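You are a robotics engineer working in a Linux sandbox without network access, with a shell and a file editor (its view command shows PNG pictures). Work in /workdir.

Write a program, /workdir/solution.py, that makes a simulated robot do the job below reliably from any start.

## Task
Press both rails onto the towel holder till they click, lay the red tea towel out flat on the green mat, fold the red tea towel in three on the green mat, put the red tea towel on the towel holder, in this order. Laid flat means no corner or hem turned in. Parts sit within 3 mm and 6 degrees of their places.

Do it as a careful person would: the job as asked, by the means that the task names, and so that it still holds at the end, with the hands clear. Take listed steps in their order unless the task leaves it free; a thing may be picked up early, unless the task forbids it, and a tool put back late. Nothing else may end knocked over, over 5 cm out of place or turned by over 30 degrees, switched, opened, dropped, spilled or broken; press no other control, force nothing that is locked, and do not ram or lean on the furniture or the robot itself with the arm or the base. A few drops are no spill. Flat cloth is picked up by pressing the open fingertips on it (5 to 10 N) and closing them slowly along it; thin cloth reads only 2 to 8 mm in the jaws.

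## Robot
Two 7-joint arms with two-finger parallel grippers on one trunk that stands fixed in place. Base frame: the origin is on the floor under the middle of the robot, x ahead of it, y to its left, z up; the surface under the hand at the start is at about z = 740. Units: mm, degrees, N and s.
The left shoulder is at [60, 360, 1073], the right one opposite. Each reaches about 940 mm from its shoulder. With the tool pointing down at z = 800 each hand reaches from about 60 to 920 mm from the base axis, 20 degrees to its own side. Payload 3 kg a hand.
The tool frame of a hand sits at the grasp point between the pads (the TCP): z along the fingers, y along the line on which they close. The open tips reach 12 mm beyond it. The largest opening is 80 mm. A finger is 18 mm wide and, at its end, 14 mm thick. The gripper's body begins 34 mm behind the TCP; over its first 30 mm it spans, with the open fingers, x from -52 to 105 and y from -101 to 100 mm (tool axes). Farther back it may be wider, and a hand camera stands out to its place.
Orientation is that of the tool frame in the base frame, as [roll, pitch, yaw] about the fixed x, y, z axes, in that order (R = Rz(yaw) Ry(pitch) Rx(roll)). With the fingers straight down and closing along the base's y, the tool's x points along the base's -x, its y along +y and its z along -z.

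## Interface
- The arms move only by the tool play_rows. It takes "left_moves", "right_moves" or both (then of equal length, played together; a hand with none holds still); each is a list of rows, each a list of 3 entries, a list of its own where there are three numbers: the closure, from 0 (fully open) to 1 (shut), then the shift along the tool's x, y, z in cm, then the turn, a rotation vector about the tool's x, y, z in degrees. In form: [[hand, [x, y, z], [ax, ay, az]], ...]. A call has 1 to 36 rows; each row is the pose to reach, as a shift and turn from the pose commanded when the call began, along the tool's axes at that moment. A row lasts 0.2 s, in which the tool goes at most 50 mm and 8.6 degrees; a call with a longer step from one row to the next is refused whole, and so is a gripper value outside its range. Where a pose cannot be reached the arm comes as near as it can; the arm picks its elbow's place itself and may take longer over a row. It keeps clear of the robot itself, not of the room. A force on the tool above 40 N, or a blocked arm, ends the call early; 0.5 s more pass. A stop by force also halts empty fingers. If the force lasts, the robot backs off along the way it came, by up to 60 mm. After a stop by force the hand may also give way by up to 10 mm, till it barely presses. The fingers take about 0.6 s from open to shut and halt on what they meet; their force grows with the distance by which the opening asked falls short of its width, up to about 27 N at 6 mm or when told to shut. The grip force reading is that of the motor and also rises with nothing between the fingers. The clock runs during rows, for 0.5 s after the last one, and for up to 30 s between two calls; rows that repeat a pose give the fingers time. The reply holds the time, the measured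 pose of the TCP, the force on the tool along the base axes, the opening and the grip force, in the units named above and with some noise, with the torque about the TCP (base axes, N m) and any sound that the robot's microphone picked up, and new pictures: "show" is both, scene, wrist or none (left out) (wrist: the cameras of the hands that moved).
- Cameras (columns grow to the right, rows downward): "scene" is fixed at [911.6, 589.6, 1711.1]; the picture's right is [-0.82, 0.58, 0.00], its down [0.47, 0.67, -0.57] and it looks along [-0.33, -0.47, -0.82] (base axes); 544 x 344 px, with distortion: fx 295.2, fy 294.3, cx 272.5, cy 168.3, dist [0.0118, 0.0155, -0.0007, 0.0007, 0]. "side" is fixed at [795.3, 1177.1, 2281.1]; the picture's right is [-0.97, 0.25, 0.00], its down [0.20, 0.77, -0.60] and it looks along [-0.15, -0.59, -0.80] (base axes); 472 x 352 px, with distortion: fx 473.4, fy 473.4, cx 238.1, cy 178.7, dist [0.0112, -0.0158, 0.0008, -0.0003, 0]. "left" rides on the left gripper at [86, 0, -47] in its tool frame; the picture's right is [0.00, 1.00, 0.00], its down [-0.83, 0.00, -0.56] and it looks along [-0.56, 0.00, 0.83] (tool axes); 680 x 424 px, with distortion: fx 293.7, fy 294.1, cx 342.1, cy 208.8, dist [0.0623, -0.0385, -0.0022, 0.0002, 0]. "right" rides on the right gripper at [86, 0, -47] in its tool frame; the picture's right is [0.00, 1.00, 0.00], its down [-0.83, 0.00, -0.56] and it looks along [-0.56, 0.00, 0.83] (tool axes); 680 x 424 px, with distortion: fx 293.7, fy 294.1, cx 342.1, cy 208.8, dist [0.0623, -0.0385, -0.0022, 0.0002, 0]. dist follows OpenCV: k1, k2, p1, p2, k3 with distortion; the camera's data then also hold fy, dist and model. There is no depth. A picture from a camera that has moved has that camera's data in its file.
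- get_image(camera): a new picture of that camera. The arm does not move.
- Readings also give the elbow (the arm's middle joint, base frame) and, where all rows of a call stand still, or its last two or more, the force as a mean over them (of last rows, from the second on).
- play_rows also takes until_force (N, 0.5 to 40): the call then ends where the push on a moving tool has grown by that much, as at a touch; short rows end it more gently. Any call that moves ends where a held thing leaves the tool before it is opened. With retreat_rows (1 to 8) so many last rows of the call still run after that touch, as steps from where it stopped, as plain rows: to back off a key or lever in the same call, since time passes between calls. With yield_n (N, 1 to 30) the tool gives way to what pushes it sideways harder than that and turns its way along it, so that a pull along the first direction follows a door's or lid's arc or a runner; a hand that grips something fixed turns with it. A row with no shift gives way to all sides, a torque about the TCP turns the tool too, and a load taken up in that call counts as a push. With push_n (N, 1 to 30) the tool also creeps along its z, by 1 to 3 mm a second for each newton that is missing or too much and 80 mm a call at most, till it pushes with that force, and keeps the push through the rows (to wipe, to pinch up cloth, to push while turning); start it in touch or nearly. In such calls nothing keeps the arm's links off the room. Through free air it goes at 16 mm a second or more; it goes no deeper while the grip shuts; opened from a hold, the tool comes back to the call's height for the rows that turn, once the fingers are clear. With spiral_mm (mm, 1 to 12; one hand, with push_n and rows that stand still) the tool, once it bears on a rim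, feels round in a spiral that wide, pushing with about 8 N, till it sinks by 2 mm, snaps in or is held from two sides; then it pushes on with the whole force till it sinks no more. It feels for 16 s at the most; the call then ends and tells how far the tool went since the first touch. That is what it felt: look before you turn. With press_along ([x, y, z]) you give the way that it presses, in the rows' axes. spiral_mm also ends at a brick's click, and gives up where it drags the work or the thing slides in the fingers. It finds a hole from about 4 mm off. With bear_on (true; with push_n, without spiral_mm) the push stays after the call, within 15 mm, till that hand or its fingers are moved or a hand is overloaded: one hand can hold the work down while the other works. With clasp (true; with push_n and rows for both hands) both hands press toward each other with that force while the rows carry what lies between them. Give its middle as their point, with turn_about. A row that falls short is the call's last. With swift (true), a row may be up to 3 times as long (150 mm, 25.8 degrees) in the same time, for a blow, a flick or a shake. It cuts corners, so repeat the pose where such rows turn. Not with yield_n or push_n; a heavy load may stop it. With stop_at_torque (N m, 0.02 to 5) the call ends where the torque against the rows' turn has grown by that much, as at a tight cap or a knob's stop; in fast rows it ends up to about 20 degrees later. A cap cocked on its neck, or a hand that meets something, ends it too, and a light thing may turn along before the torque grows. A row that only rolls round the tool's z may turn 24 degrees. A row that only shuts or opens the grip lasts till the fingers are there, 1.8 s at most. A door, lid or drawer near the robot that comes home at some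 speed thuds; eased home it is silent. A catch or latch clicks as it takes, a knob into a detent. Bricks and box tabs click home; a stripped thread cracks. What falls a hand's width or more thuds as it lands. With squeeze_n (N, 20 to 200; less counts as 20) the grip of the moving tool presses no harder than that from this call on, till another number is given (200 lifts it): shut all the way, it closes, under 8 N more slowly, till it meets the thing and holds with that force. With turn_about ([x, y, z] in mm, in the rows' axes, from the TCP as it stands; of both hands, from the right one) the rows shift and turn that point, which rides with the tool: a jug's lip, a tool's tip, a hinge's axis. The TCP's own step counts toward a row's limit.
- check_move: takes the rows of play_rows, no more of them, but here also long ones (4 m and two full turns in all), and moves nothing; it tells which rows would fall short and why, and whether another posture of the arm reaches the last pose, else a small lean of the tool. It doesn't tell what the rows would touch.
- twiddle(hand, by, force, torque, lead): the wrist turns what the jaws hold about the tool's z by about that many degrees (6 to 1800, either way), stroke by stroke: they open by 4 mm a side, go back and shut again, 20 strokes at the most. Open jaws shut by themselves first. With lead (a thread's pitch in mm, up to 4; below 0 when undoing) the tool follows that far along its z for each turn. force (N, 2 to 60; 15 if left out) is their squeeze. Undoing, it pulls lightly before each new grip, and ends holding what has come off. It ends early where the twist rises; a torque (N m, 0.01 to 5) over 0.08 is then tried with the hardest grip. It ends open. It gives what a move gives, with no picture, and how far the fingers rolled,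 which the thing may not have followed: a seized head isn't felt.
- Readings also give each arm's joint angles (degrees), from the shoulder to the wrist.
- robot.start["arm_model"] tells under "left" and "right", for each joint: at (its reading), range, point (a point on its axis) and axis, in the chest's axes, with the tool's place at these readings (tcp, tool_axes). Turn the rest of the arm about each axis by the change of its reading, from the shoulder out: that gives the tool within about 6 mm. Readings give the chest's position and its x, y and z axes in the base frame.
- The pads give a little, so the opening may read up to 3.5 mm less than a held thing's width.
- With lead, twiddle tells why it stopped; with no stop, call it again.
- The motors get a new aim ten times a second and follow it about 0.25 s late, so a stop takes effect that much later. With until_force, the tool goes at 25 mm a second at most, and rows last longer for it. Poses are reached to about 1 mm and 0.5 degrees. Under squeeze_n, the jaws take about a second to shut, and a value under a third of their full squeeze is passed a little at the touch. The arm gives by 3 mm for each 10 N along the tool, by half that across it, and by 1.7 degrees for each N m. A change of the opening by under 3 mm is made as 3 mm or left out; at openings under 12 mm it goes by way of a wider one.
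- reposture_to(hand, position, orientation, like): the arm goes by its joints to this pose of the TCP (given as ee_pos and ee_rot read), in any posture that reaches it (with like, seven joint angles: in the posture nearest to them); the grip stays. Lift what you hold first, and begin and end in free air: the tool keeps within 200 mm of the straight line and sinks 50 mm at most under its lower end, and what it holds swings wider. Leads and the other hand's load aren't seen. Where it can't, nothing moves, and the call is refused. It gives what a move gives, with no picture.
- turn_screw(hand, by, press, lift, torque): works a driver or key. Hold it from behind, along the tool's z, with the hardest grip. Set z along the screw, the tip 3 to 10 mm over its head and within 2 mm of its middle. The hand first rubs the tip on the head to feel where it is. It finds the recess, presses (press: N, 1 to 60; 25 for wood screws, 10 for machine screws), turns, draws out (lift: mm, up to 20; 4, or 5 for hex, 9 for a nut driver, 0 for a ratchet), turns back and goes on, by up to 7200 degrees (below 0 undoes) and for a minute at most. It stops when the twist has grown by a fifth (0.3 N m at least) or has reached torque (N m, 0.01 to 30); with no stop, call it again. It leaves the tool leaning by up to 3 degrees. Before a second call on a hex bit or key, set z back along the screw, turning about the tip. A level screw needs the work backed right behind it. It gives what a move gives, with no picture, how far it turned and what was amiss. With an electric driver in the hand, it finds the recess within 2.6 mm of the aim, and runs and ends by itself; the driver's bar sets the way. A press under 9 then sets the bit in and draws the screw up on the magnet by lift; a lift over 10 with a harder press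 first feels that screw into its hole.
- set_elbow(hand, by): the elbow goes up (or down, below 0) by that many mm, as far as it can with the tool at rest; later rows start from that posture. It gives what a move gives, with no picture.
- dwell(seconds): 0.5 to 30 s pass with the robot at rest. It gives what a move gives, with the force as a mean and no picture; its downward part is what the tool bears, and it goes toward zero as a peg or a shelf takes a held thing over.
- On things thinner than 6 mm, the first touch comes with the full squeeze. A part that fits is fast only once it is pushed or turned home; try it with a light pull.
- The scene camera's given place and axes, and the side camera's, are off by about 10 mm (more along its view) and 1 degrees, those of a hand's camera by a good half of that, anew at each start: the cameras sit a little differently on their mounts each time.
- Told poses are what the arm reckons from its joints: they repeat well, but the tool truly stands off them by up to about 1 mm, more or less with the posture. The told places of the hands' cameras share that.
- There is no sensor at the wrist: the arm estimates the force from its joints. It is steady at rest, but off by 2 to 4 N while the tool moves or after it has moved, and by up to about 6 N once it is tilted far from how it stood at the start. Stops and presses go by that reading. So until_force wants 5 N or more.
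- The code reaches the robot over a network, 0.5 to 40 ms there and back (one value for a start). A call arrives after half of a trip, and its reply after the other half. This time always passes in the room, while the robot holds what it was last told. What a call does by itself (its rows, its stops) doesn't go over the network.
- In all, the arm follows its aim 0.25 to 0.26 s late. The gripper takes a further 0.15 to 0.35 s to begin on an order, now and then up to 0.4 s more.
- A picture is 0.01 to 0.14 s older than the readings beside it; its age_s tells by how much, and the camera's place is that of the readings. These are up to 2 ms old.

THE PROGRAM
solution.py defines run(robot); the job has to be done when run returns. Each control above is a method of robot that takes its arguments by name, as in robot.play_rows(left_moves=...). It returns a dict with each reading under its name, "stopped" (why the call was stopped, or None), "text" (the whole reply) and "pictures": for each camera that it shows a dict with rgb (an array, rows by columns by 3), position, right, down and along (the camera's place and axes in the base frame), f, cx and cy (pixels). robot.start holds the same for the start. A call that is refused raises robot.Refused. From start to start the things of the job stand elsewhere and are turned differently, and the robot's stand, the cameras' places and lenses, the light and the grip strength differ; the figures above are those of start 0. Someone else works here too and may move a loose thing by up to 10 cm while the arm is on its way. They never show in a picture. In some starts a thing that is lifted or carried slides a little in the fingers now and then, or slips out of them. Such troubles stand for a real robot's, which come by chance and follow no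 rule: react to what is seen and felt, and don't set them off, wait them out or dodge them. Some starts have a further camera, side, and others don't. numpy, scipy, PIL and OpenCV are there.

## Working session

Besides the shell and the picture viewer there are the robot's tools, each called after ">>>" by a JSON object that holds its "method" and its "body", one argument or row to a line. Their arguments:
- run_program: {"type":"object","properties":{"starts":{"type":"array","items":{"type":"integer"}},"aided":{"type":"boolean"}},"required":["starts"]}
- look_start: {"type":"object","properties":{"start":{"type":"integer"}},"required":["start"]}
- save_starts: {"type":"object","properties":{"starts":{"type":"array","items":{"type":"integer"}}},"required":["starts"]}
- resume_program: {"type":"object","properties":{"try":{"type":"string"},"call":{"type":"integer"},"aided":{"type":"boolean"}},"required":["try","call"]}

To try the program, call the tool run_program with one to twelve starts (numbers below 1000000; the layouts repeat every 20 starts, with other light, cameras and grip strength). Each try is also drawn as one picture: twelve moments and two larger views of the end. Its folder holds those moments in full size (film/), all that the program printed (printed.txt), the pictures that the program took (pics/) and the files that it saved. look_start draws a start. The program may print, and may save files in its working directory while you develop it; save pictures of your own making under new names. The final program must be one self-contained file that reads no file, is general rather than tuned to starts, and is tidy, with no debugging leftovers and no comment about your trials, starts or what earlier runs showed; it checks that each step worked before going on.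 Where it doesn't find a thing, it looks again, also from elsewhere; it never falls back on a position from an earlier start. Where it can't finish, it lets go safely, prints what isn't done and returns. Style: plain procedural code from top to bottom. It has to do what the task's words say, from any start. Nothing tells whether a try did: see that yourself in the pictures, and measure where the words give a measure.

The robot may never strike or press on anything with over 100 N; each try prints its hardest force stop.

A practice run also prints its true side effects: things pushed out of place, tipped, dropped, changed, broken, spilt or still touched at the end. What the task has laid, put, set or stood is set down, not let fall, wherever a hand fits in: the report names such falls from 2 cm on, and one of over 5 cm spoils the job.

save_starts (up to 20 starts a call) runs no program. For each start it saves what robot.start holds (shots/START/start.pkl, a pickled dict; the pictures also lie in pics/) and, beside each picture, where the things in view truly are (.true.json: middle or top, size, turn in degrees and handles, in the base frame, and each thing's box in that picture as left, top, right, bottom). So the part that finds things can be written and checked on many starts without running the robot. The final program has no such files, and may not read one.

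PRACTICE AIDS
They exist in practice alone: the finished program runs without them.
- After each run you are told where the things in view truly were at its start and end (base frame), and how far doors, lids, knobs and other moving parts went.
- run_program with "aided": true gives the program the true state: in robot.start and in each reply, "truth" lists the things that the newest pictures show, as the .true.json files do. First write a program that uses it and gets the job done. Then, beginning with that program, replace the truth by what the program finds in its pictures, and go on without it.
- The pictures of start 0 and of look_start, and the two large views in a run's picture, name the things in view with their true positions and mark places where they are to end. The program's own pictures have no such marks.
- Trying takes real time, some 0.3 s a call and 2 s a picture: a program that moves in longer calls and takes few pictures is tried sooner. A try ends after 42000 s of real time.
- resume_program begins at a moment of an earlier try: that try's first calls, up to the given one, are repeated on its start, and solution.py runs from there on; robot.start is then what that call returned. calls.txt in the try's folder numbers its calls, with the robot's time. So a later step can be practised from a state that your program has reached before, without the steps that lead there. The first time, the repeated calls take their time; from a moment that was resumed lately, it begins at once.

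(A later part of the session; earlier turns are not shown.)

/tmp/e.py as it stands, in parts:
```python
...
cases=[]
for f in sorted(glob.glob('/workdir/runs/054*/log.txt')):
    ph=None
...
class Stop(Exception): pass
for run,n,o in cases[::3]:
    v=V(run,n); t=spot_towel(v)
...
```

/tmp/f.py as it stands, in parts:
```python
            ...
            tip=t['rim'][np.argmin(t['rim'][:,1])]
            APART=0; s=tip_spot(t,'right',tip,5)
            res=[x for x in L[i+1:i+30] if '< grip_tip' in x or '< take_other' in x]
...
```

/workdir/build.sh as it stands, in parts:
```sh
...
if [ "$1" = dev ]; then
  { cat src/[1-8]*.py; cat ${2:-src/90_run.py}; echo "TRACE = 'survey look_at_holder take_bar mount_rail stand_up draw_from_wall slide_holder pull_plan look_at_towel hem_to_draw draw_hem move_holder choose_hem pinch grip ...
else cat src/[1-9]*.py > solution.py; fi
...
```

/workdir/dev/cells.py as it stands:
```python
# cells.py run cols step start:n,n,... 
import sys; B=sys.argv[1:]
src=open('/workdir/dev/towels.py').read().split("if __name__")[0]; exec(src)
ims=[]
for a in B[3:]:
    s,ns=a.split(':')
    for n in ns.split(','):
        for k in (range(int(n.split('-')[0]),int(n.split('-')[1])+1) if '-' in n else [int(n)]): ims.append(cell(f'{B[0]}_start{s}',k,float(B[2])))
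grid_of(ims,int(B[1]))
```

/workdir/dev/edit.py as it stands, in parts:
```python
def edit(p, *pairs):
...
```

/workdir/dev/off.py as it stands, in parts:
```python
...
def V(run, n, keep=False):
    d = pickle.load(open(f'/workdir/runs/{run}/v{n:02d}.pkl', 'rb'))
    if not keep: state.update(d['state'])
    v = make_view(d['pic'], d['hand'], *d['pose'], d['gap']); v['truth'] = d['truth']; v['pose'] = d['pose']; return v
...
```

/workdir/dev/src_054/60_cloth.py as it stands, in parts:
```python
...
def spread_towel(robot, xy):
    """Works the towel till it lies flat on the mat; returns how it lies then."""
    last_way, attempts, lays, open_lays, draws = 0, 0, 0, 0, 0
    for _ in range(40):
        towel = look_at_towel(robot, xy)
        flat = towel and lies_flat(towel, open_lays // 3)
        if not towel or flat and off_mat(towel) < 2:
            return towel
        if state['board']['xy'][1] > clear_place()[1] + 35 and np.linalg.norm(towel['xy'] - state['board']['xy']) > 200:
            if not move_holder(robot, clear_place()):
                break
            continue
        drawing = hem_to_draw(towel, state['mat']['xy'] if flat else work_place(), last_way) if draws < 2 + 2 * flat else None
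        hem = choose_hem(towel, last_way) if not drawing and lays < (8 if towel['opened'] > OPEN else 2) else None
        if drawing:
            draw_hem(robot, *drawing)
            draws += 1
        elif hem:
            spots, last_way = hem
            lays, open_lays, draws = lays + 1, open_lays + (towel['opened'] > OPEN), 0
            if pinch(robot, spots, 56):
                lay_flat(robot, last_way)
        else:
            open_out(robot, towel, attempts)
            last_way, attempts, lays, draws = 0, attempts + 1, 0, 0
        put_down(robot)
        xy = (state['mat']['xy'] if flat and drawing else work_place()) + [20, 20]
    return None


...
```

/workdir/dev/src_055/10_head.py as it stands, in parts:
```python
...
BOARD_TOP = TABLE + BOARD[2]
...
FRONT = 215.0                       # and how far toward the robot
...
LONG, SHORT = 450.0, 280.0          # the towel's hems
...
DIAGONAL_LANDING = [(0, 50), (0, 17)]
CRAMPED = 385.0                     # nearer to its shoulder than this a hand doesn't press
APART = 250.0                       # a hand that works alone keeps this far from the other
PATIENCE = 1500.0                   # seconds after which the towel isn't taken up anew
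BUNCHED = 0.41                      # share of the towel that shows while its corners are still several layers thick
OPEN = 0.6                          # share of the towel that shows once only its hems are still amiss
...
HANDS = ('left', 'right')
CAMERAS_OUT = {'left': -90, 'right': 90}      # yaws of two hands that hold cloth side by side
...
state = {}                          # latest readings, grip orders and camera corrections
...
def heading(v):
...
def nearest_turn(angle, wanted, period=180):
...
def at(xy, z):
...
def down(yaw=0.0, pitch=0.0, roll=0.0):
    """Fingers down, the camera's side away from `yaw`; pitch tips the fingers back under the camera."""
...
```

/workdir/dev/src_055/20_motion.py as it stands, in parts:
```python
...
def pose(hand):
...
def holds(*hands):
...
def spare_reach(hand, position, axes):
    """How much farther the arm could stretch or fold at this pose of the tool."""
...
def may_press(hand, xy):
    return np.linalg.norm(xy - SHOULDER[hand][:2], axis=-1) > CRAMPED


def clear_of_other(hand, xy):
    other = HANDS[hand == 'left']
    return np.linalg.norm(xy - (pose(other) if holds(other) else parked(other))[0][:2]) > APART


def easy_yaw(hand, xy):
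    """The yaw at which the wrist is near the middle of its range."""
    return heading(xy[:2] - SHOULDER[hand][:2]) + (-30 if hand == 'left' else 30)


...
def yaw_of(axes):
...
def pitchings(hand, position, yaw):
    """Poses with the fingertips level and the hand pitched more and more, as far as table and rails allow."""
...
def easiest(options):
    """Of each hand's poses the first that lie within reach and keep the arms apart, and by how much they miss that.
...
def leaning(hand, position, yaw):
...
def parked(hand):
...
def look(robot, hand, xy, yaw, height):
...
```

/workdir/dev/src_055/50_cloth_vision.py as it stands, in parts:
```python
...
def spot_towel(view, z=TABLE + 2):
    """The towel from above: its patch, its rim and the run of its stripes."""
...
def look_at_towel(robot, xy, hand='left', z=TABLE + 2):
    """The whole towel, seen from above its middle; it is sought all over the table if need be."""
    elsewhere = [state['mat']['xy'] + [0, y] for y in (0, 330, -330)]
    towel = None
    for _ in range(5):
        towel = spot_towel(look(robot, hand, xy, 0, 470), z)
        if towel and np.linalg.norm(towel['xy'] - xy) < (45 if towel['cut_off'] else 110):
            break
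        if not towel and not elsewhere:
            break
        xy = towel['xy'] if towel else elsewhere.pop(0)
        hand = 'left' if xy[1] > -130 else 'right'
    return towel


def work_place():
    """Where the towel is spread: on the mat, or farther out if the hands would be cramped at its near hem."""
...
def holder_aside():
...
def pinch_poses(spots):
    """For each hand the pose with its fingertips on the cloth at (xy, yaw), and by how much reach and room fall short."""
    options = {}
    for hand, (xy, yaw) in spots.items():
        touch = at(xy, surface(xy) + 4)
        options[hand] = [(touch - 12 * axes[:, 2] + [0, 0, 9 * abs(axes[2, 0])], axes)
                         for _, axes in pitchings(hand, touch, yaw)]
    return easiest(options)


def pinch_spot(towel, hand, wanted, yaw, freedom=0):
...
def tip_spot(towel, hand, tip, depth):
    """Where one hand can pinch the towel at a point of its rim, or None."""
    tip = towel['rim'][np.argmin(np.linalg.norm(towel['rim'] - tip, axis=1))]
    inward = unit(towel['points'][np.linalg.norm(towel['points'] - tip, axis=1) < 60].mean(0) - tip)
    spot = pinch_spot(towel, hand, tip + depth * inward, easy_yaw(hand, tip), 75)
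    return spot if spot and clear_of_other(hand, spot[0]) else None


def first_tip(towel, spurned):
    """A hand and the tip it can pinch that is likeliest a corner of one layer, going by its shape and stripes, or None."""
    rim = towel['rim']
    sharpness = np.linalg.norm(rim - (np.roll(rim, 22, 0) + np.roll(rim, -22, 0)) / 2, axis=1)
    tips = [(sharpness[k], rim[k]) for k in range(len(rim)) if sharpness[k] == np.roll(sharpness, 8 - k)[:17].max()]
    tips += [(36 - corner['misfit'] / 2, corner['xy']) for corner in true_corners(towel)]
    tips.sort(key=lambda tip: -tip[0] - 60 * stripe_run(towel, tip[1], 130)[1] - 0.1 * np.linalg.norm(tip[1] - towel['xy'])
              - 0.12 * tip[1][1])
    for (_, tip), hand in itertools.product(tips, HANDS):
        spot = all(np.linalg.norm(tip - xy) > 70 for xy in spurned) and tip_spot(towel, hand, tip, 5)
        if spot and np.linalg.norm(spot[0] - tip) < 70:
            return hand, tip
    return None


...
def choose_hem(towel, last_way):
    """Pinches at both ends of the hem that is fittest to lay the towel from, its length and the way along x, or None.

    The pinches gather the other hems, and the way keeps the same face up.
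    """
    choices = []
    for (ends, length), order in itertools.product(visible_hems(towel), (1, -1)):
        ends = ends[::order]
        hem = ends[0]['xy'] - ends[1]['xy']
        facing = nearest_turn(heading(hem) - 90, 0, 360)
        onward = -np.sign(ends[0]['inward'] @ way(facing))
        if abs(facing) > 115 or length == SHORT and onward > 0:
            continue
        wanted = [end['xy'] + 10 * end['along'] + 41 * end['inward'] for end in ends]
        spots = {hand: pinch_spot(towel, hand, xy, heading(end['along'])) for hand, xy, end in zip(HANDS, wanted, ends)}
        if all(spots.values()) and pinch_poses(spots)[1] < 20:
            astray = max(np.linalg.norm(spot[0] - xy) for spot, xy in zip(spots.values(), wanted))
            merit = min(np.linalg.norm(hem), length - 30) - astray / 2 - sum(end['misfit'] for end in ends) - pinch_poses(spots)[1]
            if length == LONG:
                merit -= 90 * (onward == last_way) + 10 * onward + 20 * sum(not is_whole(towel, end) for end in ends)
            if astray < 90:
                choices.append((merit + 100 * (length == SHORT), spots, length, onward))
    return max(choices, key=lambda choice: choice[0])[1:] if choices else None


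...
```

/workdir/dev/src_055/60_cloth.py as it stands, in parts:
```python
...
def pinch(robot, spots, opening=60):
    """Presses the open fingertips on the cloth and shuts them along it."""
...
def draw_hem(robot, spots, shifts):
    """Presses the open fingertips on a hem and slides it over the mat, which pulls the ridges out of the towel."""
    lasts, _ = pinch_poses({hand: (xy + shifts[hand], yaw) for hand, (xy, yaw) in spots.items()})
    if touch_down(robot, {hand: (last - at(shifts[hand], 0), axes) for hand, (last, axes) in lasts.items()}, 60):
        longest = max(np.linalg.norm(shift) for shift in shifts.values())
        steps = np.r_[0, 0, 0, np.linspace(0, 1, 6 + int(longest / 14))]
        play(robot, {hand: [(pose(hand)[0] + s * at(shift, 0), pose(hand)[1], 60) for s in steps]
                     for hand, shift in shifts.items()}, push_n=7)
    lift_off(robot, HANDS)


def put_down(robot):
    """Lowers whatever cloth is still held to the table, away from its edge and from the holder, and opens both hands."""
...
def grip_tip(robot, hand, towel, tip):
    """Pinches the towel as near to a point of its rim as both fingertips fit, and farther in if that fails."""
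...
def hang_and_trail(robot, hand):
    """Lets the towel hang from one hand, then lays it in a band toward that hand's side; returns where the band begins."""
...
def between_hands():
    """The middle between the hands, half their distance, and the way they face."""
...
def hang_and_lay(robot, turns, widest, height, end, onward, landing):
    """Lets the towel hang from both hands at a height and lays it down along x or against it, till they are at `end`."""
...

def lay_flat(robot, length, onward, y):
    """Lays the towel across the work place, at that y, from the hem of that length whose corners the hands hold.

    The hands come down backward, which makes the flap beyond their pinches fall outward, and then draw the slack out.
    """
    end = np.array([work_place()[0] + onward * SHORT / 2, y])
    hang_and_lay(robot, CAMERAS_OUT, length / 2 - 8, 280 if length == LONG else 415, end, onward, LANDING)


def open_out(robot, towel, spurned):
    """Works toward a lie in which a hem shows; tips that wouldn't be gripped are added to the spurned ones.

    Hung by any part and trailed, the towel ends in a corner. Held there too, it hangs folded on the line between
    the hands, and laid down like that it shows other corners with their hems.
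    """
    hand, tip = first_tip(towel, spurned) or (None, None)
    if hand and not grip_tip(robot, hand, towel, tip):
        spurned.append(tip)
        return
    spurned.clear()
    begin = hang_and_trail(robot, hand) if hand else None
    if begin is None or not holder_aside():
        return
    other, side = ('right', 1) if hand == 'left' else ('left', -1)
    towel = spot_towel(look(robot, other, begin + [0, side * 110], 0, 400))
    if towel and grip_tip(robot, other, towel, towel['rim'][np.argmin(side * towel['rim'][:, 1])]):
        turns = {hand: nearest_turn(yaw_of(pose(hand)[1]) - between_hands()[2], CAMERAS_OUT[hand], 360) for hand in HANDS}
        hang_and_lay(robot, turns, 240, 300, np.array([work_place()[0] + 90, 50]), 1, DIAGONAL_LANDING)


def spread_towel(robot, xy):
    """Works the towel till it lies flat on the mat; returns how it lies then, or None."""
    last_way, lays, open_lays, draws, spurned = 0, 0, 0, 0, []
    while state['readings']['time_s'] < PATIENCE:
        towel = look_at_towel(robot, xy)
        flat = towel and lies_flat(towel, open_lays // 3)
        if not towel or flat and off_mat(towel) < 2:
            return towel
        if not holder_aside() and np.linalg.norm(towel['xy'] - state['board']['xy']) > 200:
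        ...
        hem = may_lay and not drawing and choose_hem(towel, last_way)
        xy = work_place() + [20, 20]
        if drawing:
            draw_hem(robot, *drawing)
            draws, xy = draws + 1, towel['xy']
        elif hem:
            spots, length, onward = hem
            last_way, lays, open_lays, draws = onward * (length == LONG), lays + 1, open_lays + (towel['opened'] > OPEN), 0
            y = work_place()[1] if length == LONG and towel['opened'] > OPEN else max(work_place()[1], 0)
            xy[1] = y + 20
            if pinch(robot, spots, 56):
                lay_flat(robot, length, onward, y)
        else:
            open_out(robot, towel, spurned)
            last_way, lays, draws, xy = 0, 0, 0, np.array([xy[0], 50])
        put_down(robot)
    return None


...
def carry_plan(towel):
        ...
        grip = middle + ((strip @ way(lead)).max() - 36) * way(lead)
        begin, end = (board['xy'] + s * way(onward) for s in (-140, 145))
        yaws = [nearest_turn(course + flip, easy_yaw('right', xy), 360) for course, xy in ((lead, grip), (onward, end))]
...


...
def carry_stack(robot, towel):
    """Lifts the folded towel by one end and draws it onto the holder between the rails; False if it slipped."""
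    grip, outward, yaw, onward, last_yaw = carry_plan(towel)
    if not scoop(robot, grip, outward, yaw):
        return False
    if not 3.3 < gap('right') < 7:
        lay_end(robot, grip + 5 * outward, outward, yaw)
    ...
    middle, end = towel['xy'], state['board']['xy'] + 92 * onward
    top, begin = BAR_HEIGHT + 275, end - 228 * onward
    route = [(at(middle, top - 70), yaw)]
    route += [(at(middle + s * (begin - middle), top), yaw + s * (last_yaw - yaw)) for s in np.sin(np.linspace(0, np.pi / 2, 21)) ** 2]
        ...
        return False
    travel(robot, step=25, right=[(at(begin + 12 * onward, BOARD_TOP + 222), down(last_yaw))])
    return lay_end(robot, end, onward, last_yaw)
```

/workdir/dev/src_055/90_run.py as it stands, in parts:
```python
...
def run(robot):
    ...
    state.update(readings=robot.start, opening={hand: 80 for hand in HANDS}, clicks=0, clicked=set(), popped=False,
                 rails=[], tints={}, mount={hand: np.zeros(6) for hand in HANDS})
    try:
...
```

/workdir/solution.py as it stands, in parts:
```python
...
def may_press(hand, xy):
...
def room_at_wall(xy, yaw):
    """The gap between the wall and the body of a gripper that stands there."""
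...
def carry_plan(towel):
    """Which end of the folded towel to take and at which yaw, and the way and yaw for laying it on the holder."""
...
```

```bash
cd /workdir; python3 - <<'E'
exec(open('dev/edit.py').read())
edit('10_head.py',
 ("CRAMPED = 385.0                     # nearer to its shoulder than this a hand doesn't press\n",
  "CRAMPED = 385.0                     # nearer to its shoulder than this a hand presses only if nothing else can be gripped\n"),
 ("APART = 250.0                       # a hand that works alone keeps this far from the other\n",
  "APART = 250.0                       # a hand that works alone keeps this far from the parked one\n"))
edit('20_motion.py',
 ("axis=-1) > CRAMPED\n", "axis=-1) > state['cramped']\n"),
 (("def clear_of_other(", "def easy_yaw("), ""))
edit('50_cloth_vision.py',
 ("    options = {}\n    for hand, (xy, yaw) in spots.items():", "    options = {hand: [pose(hand)] for hand in HANDS if holds(hand)}\n    for hand, (xy, yaw) in spots.items():"),
 ("                         for _, axes in pitchings(hand, touch, yaw)]\n    return easiest(options)\n",
  "                         for _, axes in pitchings(hand, touch, yaw)]\n    poses, miss = easiest(options)\n    return {hand: poses[hand] for hand in spots}, miss\n"),
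 ("    return spot if spot and clear_of_other(hand, spot[0]) else None\n",
  "    other = HANDS[hand == 'left']\n    return spot if spot and (holds(other) or np.linalg.norm(spot[0] - parked(other)[0][:2]) > APART) else None\n"),
 ('''    """A hand and the tip it can pinch that is likeliest a corner of one layer, going by its shape and stripes, or None."""\n''',
  '''    """A hand and the tip it can pinch that is likeliest a corner of one layer, or None.\n\n    Shape and stripes decide, and tips on the left, away from the holder, are preferred.\n    """\n'''),
 ("merit -= 90 * (onward == last_way)", "merit -= 150 * (onward == last_way)"))
edit('60_cloth.py',
 (("def open_out(", "def spread_towel("), '''def take_first_tip(robot, towel, spurned):
    """Pinches a tip of the towel and returns the hand, or None; a tip that wouldn't be gripped joins the spurned ones."""
    hand, tip = first_tip(towel, spurned) or (None, None)
    if hand and not grip_tip(robot, hand, towel, tip):
        spurned.append(tip)
        return None
    spurned.clear()
    state['cramped'] = CRAMPED if hand else state['cramped'] - 25
    return hand


def open_out(robot, hand):
    """Works the towel that one hand holds toward a lie in which a hem shows.

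    Hung by any part and trailed, the towel ends in a corner. Held there too, it hangs folded on the line between
    the hands, and laid down like that it shows other corners with their hems. If it is too short for both hands,
    it is first hung by that corner.
    """
    other, side = ('right', 1) if hand == 'left' else ('left', -1)
    for last_try in (False, True):
        begin = hang_and_trail(robot, hand)
        towel = begin is not None and holder_aside() and spot_towel(look(robot, other, begin + [0, side * 110], 0, 400))
        if not towel:
            return
        corner = towel['rim'][np.argmin(side * towel['rim'][:, 1])]
        if grip_tip(robot, other, towel, corner):
            break
        put_down(robot)
        if last_try or not grip_tip(robot, hand, towel, corner):
            return
    turns = {hand: nearest_turn(yaw_of(pose(hand)[1]) - between_hands()[2], CAMERAS_OUT[hand], 360) for hand in HANDS}
    hang_and_lay(robot, turns, 240, 300, np.array([work_place()[0] + 90, 50]), 1, DIAGONAL_LANDING)


'''),
 ("    while state['readings']['time_s'] < PATIENCE:\n", "    while state['readings']['time_s'] < PATIENCE and state['cramped'] > CRAMPED - 110:\n"),
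 ("            last_way, lays, open_lays, draws = onward * (length == LONG), lays + 1, open_lays + (towel['opened'] > OPEN), 0\n"
  "            y = work_place()[1] if length == LONG and towel['opened'] > OPEN else max(work_place()[1], 0)\n"
  "            xy[1] = y + 20\n"
  "            if pinch(robot, spots, 56):\n"
  "                lay_flat(robot, length, onward, y)\n"
  "        else:\n"
  "            open_out(robot, towel, spurned)\n"
  "            last_way, lays, draws, xy = 0, 0, 0, np.array([xy[0], 50])\n",
  "            lays, open_lays, draws = lays + 1, open_lays + (towel['opened'] > OPEN), 0\n"
  "            if pinch(robot, spots, 56):\n"
  "                y = work_place()[1] if length == LONG and towel['opened'] > OPEN else max(work_place()[1], 0)\n"
  "                lay_flat(robot, length, onward, y)\n"
  "                last_way, xy = onward * (length == LONG), np.array([work_place()[0] + 20, y + 20])\n"
  "        else:\n"
  "            last_way, lays, draws = 0, 0, 0\n"
  "            hand = take_first_tip(robot, towel, spurned)\n"
  "            if hand:\n"
  "                open_out(robot, hand)\n"
  "                xy = np.array([work_place()[0] + 20, 50])\n"),
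 ("        xy = work_place() + [20, 20]\n        if drawing:\n            draw_hem(robot, *drawing)\n            draws, xy = draws + 1, towel['xy']\n",
  "        xy = towel['xy']\n        if drawing:\n            draw_hem(robot, *drawing)\n            draws += 1\n"),
 ("for s in (-140, 145))", "for s in (-200, 145))"),
 ('''    """Lifts the folded towel by one end and draws it onto the holder between the rails; False if it slipped."""\n''',
  '''    """Lifts the folded towel by one end and draws it onto the holder between the rails; False if it slipped.\n\n    The lower end brushes over the board's edge on its way in, so that its corners don't turn under.\n    """\n'''),
 ("end - 228 * onward\n", "end - 292 * onward\n"),
 ("(at(begin + 12 * onward, BOARD_TOP + 222), down(last_yaw))", "(at(begin + 76 * onward, BOARD_TOP + 222), down(last_yaw))"))
edit('90_run.py', ("                 rails=[], tints={},", "                 cramped=CRAMPED, rails=[], tints={},"))
E
sed -i "s/    if not keep: state.update(d\['state'\])/    state['cramped']=CRAMPED\n    if not keep: state.update(d['state'])/" dev/off.py
./build.sh; sed -i 's/            APART=0; s=tip_spot/            s=tip_spot/' /tmp/f.py; timeout 550 python3 /tmp/f.py
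```

```text
1579 solution.py
054_start80 15 dist 276 gap 79 yaw 62  grip_tip True w 
054_start82 43 dist 130 gap 2 yaw 82  grip_tip True w 
054_start82 45 dist 299 gap 104 yaw 100  grip_tip True w 
054_start83 36 dist 296 gap 61 yaw 20  grip_tip True w 
054_start84 15 dist 283 gap 97 yaw 125  grip_tip True w 
054_start86 30 dist 280 gap 97 yaw 92  grip_tip True w 
054_start89 22 dist 224 gap 40 yaw 130  grip_tip True w 
054_start90 14 dist 164 gap 10 yaw 103  grip_tip False  
054_start90 31 dist 188 gap 20 yaw 33  grip_tip False  
054_start90 37 dist 261 gap 53 yaw 48  grip_tip True w 
054_start94 32 dist 370 gap 157 yaw 45  grip_tip True w 3.5] w9.8 miss 2 stopped in row 8 (right hand): the held thing left the tool; the commanded pose is now the []
054_start99 15 dist 298 gap 107 yaw 107  grip_tip True w 
054_start99 22 dist 222 gap 29 yaw 82  grip_tip True w 
start104 15 no spot [441.8 237.2]
055_start104 18 dist 253 gap 56 yaw 74  grip_tip True w 
055_start109 15 dist 247 gap 65 yaw 125  grip_tip False  
055_start109 18 dist 190 gap 19 yaw 130  grip_tip False  
055_start109 21 dist 216 gap 14 yaw 64  grip_tip False  
055_start109 24 dist 205 gap 38 yaw 129  grip_tip False  
055_start109 27 dist 213 gap 25 yaw 33  grip_tip False  
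055_start111 15 dist 290 gap 106 yaw 92  grip_tip True w 
055_start112 15 dist 293 gap 94 yaw 61  grip_tip True w 
055_start115 18 dist 205 gap -4 yaw 12  grip_tip False  
055_start115 21 dist 241 gap 66 yaw 115  grip_tip False  
055_start115 24 dist 236 gap 21 yaw 22  grip_tip False  
055_start115 27 dist 249 gap 71 yaw 113  grip_tip False  
055_start115 30 dist 247 gap 69 yaw 81  grip_tip False  
055_start115 33 dist 228 gap 40 yaw 85  grip_tip False  
055_start115 36 dist 244 gap 66 yaw 97  grip_tip False  
055_start115 39 dist 242 gap 47 yaw 86  grip_tip False  
055_start115 42 dist 243 gap 52 yaw 67  grip_tip False  
055_start116 18 dist 187 gap 5 yaw 121  grip_tip False  
```

```bash
cd /workdir; python3 - <<'E'
exec(open('dev/edit.py').read())
edit('10_head.py',
 ("APART = 250.0                       # a hand that works alone keeps this far from the parked one\n",
  "APART = {True: 215.0, False: 250.0}      # from the other hand, by whether that holds the towel or is parked\n"))
edit('10_head.py',
 ("APART = {True: 215.0, False: 250.0}      # from the other hand, by whether that holds the towel or is parked\n",
  "APART = 215.0                       # a hand that works alone keeps at least this far from the other\n"))
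edit('20_motion.py',
 ("def easy_yaw(", '''def clear_of_other(hand, xy):
    other = HANDS[hand == 'left']
    place, room = (pose(other)[0], APART) if holds(other) else (parked(other)[0], APART + 35)
    return np.linalg.norm(xy - place[:2]) > room


def easy_yaw('''))
edit('50_cloth_vision.py',
 ("    other = HANDS[hand == 'left']\n    return spot if spot and (holds(other) or np.linalg.norm(spot[0] - parked(other)[0][:2]) > APART) else None\n",
  "    return spot if spot and clear_of_other(hand, spot[0]) else None\n"))
E
./build.sh; python3 - <<'E'
import ast,re,builtins
s=open('/workdir/solution.py').read(); t=ast.parse(s)
names=[n.name for n in t.body if isinstance(n,ast.FunctionDef)]+[x.id for n in t.body if isinstance(n,ast.Assign) for tt in n.targets for x in ast.walk(tt) if isinstance(x,ast.Name)]
print('unused',[n for n in names if len(re.findall(r'\b%s\b'%n,s))<2], 'longest',max(map(len,s.splitlines())))
glob_=set(names)|set(dir(builtins))|{'np','cv2','itertools','least_squares','Rotation'}
for f in t.body:
    if isinstance(f,ast.FunctionDef):
        loc={a.arg for g in ast.walk(f) if isinstance(g,(ast.FunctionDef,ast.Lambda)) for a in g.args.args+[x for x in (g.args.vararg,g.args.kwarg) if x]}|{x.id for x in ast.walk(f) if isinstance(x,ast.Name) and isinstance(x.ctx,ast.Store)}|{g.name for g in ast.walk(f) if isinstance(g,(ast.FunctionDef,ast.ExceptHandler))}
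        bad={x.id for x in ast.walk(f) if isinstance(x,ast.Name)}-loc-glob_
        if bad: print(f.name,bad)
E
sed -i "s/'054\*/'055*/; s#runs/054\*#runs/055*#; s/cases\[::3\]/cases[::5]/" /tmp/e.py; timeout 500 python3 /tmp/e.py; cat > /tmp/g.py <<'E'
exec(open('/workdir/dev/fake.py').read())
for f in sorted(glob.glob('/workdir/runs/05[45]*/log.txt')):
    run=f.split('/')[-2]; n=None
    for l in open(f):
        m=re.search(r'photo v(\d+)',l)
        if m: n=int(m.group(1))
        if '> carry_stack' in l:
            v=V(run,n); t=spot_towel(v); g,out,yaw,on,ly=carry_plan(t); b=state['board']['xy']; be=b-200*on
            print(run,'onward %d'%heading(on),'yaw %d %d'%(yaw,ly),'begin',be,'wall %d'%room_at_wall(be,ly),'reach %d %d'%(spare_reach('right',*leaning('right',at(be,BOARD_TOP+265),ly)),spare_reach('right',at(be+76*on,BOARD_TOP+222),down(ly))), 'table %d'%(be[0]-state['mat']['xy'][0]+FRONT))
E
python3 /tmp/g.py
```

```text
1584 solution.py
unused [] longest 135
166
01 17 0.25 ['open_out', 'hang_and_trailleft', 'hang_and_trailleft'] gap 161 spare 13
01 26 0.94 ['lay_flat(450.0, np.float64(-1.0))'] gap 130 spare 37
01 34 0.97 ['returned'] gap 0 spare 0
03 18 0.71 ['lay_flat(450.0, np.float64(-1.0))'] gap 180 spare 36
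03 26 0.74 ['draw_hem'] gap 104 spare 68
03 34 0.35 ['move'] gap 0 spare 0
04 20 0.62 ['lay_flat(450.0, np.float64(-1.0))'] gap 49 spare 15
04 28 0.39 ['open_out', 'hang_and_trailleft'] gap 86 spare 30
05 17 0.62 ['lay_flat(450.0, np.float64(-1.0))'] gap 140 spare 41
05 25 0.76 ['draw_hem'] gap 109 spare 24
05 33 0.36 ['move'] gap 0 spare 0
07 19 0.77 ['lay_flat(450.0, np.float64(-1.0))'] gap 52 spare 11
07 27 0.32 ['open_out', 'hang_and_trailright'] gap -52 spare 19
09 26 0.25 ['open_out', 'hang_and_trailleft', 'hang_and_trailleft'] gap 86 spare 30
09 37 0.64 ['lay_flat(450.0, np.float64(-1.0))'] gap 123 spare 51
09 46 0.47 ['lay_flat(450.0, np.float64(-1.0))'] gap 154 spare 26
11 16 0.45 ['lay_flat(450.0, np.float64(-1.0))'] gap 112 spare 30
11 23 0.98 ['returned'] gap 0 spare 0
12 16 0.42 ['open_out', 'hang_and_trailleft'] gap 155 spare 54
12 25 0.72 ['draw_hem'] gap 104 spare 73
12 33 0.69 ['draw_hem'] gap 106 spare 60
12 42 0.33 ['open_out', 'hang_and_trailright'] gap -52 spare 22
15 29 0.24 ['open_out', 'hang_and_trailleft'] gap 48 spare 59
15 44 0.28 ['open_out', 'hang_and_trailleft'] gap 39 spare 59
15 52 0.95 ['lay_flat(450.0, np.float64(-1.0))'] gap 145 spare 46
15 59 0.75 ['draw_hem'] gap 110 spare 47
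15 66 0.36 ['open_out', 'hang_and_trailleft'] gap 133 spare 59
16 26 0.7 ['lay_flat(450.0, np.float64(1.0))'] gap 139 spare 26
16 33 0.35 ['open_out', 'hang_and_trailleft'] gap 86 spare 30
17 17 0.78 ['lay_flat(450.0, np.float64(-1.0))'] gap 150 spare 51
17 24 0.35 ['open_out', 'hang_and_trailleft'] gap 86 spare 30
18 18 0.46 ['lay_flat(450.0, np.float64(-1.0))'] gap 136 spare 38
18 25 0.98 ['draw_hem'] gap 108 spare -4
18 33 0.3 ['open_out', 'hang_and_trailright'] gap -16 spare 9
054_start81 onward 135 yaw 5 45 begin [ 793.5 -359.3] wall 159 reach 41 101 table 389
054_start82 onward 92 yaw -4 2 begin [ 559.  -559.8] wall 31 reach 219 182 table 204
054_start89 onward -151 yaw -5 -61 begin [ 685.2 -284.1] wall 410 reach 142 220 table 430
054_start89 onward -151 yaw -8 -61 begin [ 685.2 -284.1] wall 410 reach 142 220 table 430
054_start93 onward 81 yaw -1 -8 begin [ 487.1 -512.5] wall 28 reach 160 118 table 181
055_start101 onward -55 yaw 0 34 begin [529.7 -60.1] wall 447 reach 211 215 table 124
055_start103 onward -12 yaw 0 77 begin [ 264.6 -189.7] wall 303 reach 83 0 table 7
055_start104 onward 157 yaw -1 67 begin [ 691.4 -502.5] wall 144 reach 125 208 table 436
055_start104 onward 157 yaw -1 67 begin [ 691.4 -502.5] wall 144 reach 125 208 table 436
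055_start105 onward -86 yaw 0 3 begin [ 504.6 -191. ] wall 399 reach 161 131 table 200
055_start107 onward 145 yaw 2 55 begin [ 758.  -413.6] wall 94 reach 74 146 table 403
055_start111 onward -106 yaw -2 -16 begin [ 506.  -255.8] wall 388 reach 145 100 table 251
055_start112 onward -119 yaw 2 -29 begin [ 654.6 -162.3] wall 340 reach 145 207 table 401
055_start116 onward 174 yaw 2 84 begin [ 645.3 -529.6] wall 109 reach 161 205 table 390
055_start117 onward -86 yaw -1 3 begin [ 544.9 -267.7] wall 372 reach 178 161 table 292
055_start118 onward 64 yaw 0 -25 begin [ 350.3 -557.3] wall 42 reach 159 26 table 145
```

```bash
cd /workdir; awk '/photo v23/{c=1} /> fold_towel/{c=0} c' runs/055_start118/log.txt | grep -v "> lies_flat\|> choose_hem\|> look_at_towel\|> draw" | cut -c1-250; grep -E "^(13[5-9]|14[0-9]) " runs/055_start118/joints.txt;  python3 dev/cells.py 055 4 2.0 118:23,25,27,28
```

```text
 313.9 2267     photo v23 left call 131 0.77 [[762, -262, 741], [552, -273, 743], [525, 170, 743], [731, 147, 741]]
 313.9 2267   < look_at_towel {xy:[636.7, -45.8] opened:0.73 cut_off:False} w 14.4 13.6
 313.9 2267   < lies_flat False w 14.4 13.6
 313.9 2267   > hem_to_draw ([575.0, -54.2] 1.00)
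 313.9 2267   < hem_to_draw ({left:([534.4, 109.9] 3.8) right:([559.8, -208.0] 3.8)} {left:[-90.7, -3.9] right:[-121.5, -4.9]}) w 14.4 13.6
 322.2 2325     ! call 134 {'push_n': 7} l [445.5, 105.5, 754.1] F[2.6, -1.8, 7.5] w59.6 r [440.0, -212.8, 754.5] F[1.0, -0.1, 5.3] w60.0 miss 3  []
 324.1 2338   < draw_hem None w 59.6 60.0
 327.4 2353     photo v24 left call 137 0.98 [[695, -280, 741], [429, -277, 744], [437, 166, 743], [703, 149, 741]]
 328.6 2359     photo v25 left call 139 0.98 [[695, -280, 741], [429, -277, 744], [437, 166, 743], [703, 149, 741]]
 328.6 2360   < look_at_towel {xy:[563.4, -55.4] opened:0.95 cut_off:False} w 14.0 14.0
 328.6 2360   < lies_flat True w 14.0 14.0
 328.6 2360   > hem_to_draw ([419.4, -54.2] 1.00)
 328.6 2360   < hem_to_draw ({left:([444.8, 105.8] -0.89) right:([439.3, -212.0] -0.89)} {left:[-159.0, -0.7] right:[-153.5, -0.8]}) w 14.0 14.0
 337.6 2420     ! call 142 {'push_n': 7} l [288.3, 104.7, 755.8] F[0.4, -0.7, 0.6] w60.0 r [288.5, -211.9, 754.6] F[-0.2, -1.0, 0.4] w59.6 miss 4  []
 339.3 2433   < draw_hem None w 60.0 59.6
 342.2 2442     ! unroll right True [-22.1, -8.9, 55.2, 166.2, 28.8, 39.9, 7.1] [-4.4, -10.7, 2.8, 134.4, 0.2, 81.4, -1.9]
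 345.8 2453     photo v26 left call 147 0.98 [[629, -205, 741], [374, -272, 744], [265, 158, 741], [520, 207, 741]]
 347.0 2457     photo v27 left call 149 0.98 [[629, -205, 741], [374, -272, 744], [265, 158, 741], [520, 207, 741]]
 347.0 2457   < look_at_towel {xy:[444.0, -22.8] opened:0.94 cut_off:False} w 13.6 14.4
 347.0 2457   < lies_flat True w 13.6 14.4
 347.0 2457   > hem_to_draw ([419.4, -54.2] 1.00)
 347.0 2457   < hem_to_draw ({left:([285.7, 102.1] 15.2) right:([369.0, -204.7] 15.2)} {left:[18.2, 8.4] right:[-98.8, -7.0]}) w 13.6 14.4
 354.5 2499     ! call 152 {'push_n': 7} l [296.9, 106.2, 756.2] F[-1.0, -1.5, 1.2] w59.6 r [321.5, -206.9, 757.0] F[-1.9, 0.0, 0.3] w59.6 miss 46 stopped in row 12 (left hand): the force on the tool passed its limit at 54 N (the reading []
 356.2 2511   < draw_hem None w 59.6 59.6
 359.1 2525     photo v28 left call 155 0.99 [[588, -237, 741], [323, -273, 743], [268, 165, 741], [527, 195, 741]]
 359.1 2525   < look_at_towel {xy:[425.8, -34.2] opened:0.95 cut_off:False} w 14.0 14.0
 359.1 2525   < lies_flat True w 14.0 14.0
135 l [445, 106, 831] yaw 3 tilt 0 q [62, 15, -26, 144, 16, 23, 26] elbow [163, 243, 1360] w 59.6
135 r [439, -213, 833] yaw 4 tilt 5 q [-16, 9, 34, 152, -8, 26, 22] elbow [185, -346, 1374] w 60.0
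136 l [614, -45, 1147] yaw 0 tilt 11 q [49, 36, -26, 56, 20, 100, 29] elbow [249, 196, 1283] w 14.0
136 r [440, -370, 1030] yaw 0 tilt 25 q [-26, -12, 24, 134, 3, 82, -5] elbow [84, -335, 1398] w 14.0
138 l [573, -53, 1143] yaw 0 tilt 15 q [52, 31, -25, 64, 20, 100, 30] elbow [227, 201, 1304] w 14.0
140 l [448, 106, 852] yaw -1 tilt 15 q [58, 16, -26, 134, 20, 46, 15] elbow [175, 247, 1357] w 60.0
140 r [444, -212, 853] yaw 0 tilt 19 q [-17, 12, 35, 141, -1, 48, 20] elbow [199, -352, 1369] w 59.6
141 l [448, 105, 758] yaw 0 tilt 14 q [55, 30, -20, 131, 32, 37, 7] elbow [214, 193, 1307] w 60.0
141 r [443, -212, 758] yaw 0 tilt 20 q [-11, 28, 27, 139, -12, 36, 26] elbow [276, -364, 1318] w 59.6
142 l [288, 105, 756] yaw 0 tilt 14 q [61, 18, -10, 154, 41, 22, 10] elbow [158, 212, 1347] w 60.0
142 r [288, -212, 755] yaw 0 tilt 20 q [-12, 18, 34, 164, -6, 19, 29] elbow [228, -348, 1353] w 59.6
143 l [289, 105, 836] yaw 0 tilt 14 q [65, 1, -19, 159, 20, 32, 27] elbow [119, 296, 1388] w 60.0
143 r [288, -212, 834] yaw -1 tilt 20 q [-22, -9, 55, 166, 29, 40, 7] elbow [83, -296, 1392] w 59.6
144 r [288, -212, 900] yaw 0 tilt 19 q [-14, -27, 47, 165, 34, 59, 3] elbow [-17, -278, 1379] w 59.6
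146 l [568, -55, 1142] yaw 0 tilt 14 q [52, 30, -23, 66, 19, 99, 31] elbow [224, 204, 1309] w 13.6
146 r [440, -369, 1030] yaw 0 tilt 25 q [-4, -10, 3, 134, 0, 82, -1] elbow [84, -357, 1399] w 14.4
148 l [533, -36, 1134] yaw 0 tilt 23 q [51, 26, -22, 74, 21, 102, 30] elbow [213, 218, 1324] w 13.6
```

View /tmp/a.png

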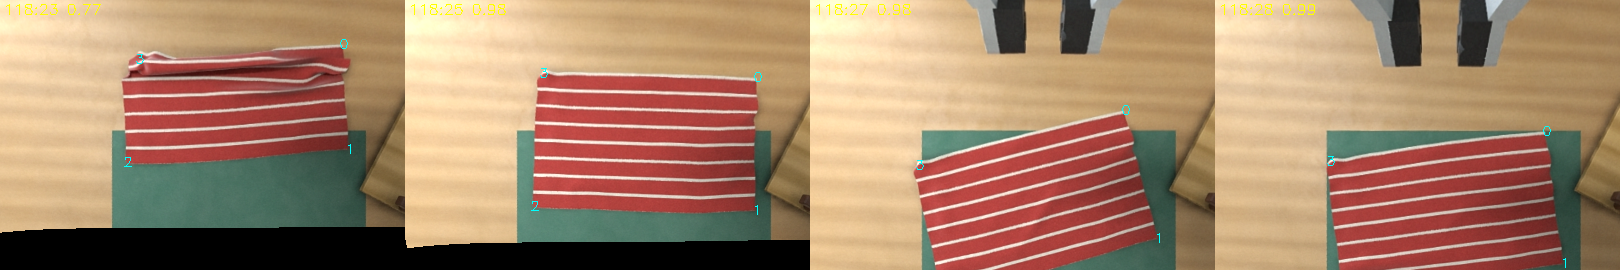

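```bash
cd /workdir; python3 - <<'E'
exec(open('dev/edit.py').read())
edit('60_cloth.py',
 ("        steps = np.r_[0, 0, 0, np.linspace(0, 1, 6 + int(longest / 14))]\n",
  "        pace = 14 if all(may_press(hand, last[:2]) for hand, (last, _) in lasts.items()) else 7\n"
  "        steps = np.r_[0, 0, 0, np.linspace(0, 1, min(6 + int(longest / pace), 33))]\n"))
E
./build.sh; sed -i "s/cases\[::5\]/cases[4::20]/" /tmp/e.py; timeout 300 python3 /tmp/e.py; rm -rf dev/src_056; cp -r src dev/src_056; grep -c "truth\|pickle\|open(" solution.py
```

```text
1585 solution.py
166
01 24 0.79 ['draw_hem'] gap 100 spare 34
03 32 0.35 ['open_out', 'hang_and_trailleft'] gap 156 spare 54
05 23 0.77 ['draw_hem'] gap 111 spare 28
09 23 0.24 ['open_out', 'hang_and_trailleft'] gap 19 spare 30
11 21 0.98 ['draw_hem'] gap 92 spare 8
12 40 0.38 ['move'] gap 0 spare 0
15 57 0.75 ['draw_hem'] gap 104 spare 51
17 16 0.64 ['draw_hem'] gap 106 spare 72
18 31 0.33 ['move'] gap 0 spare 0
0
```

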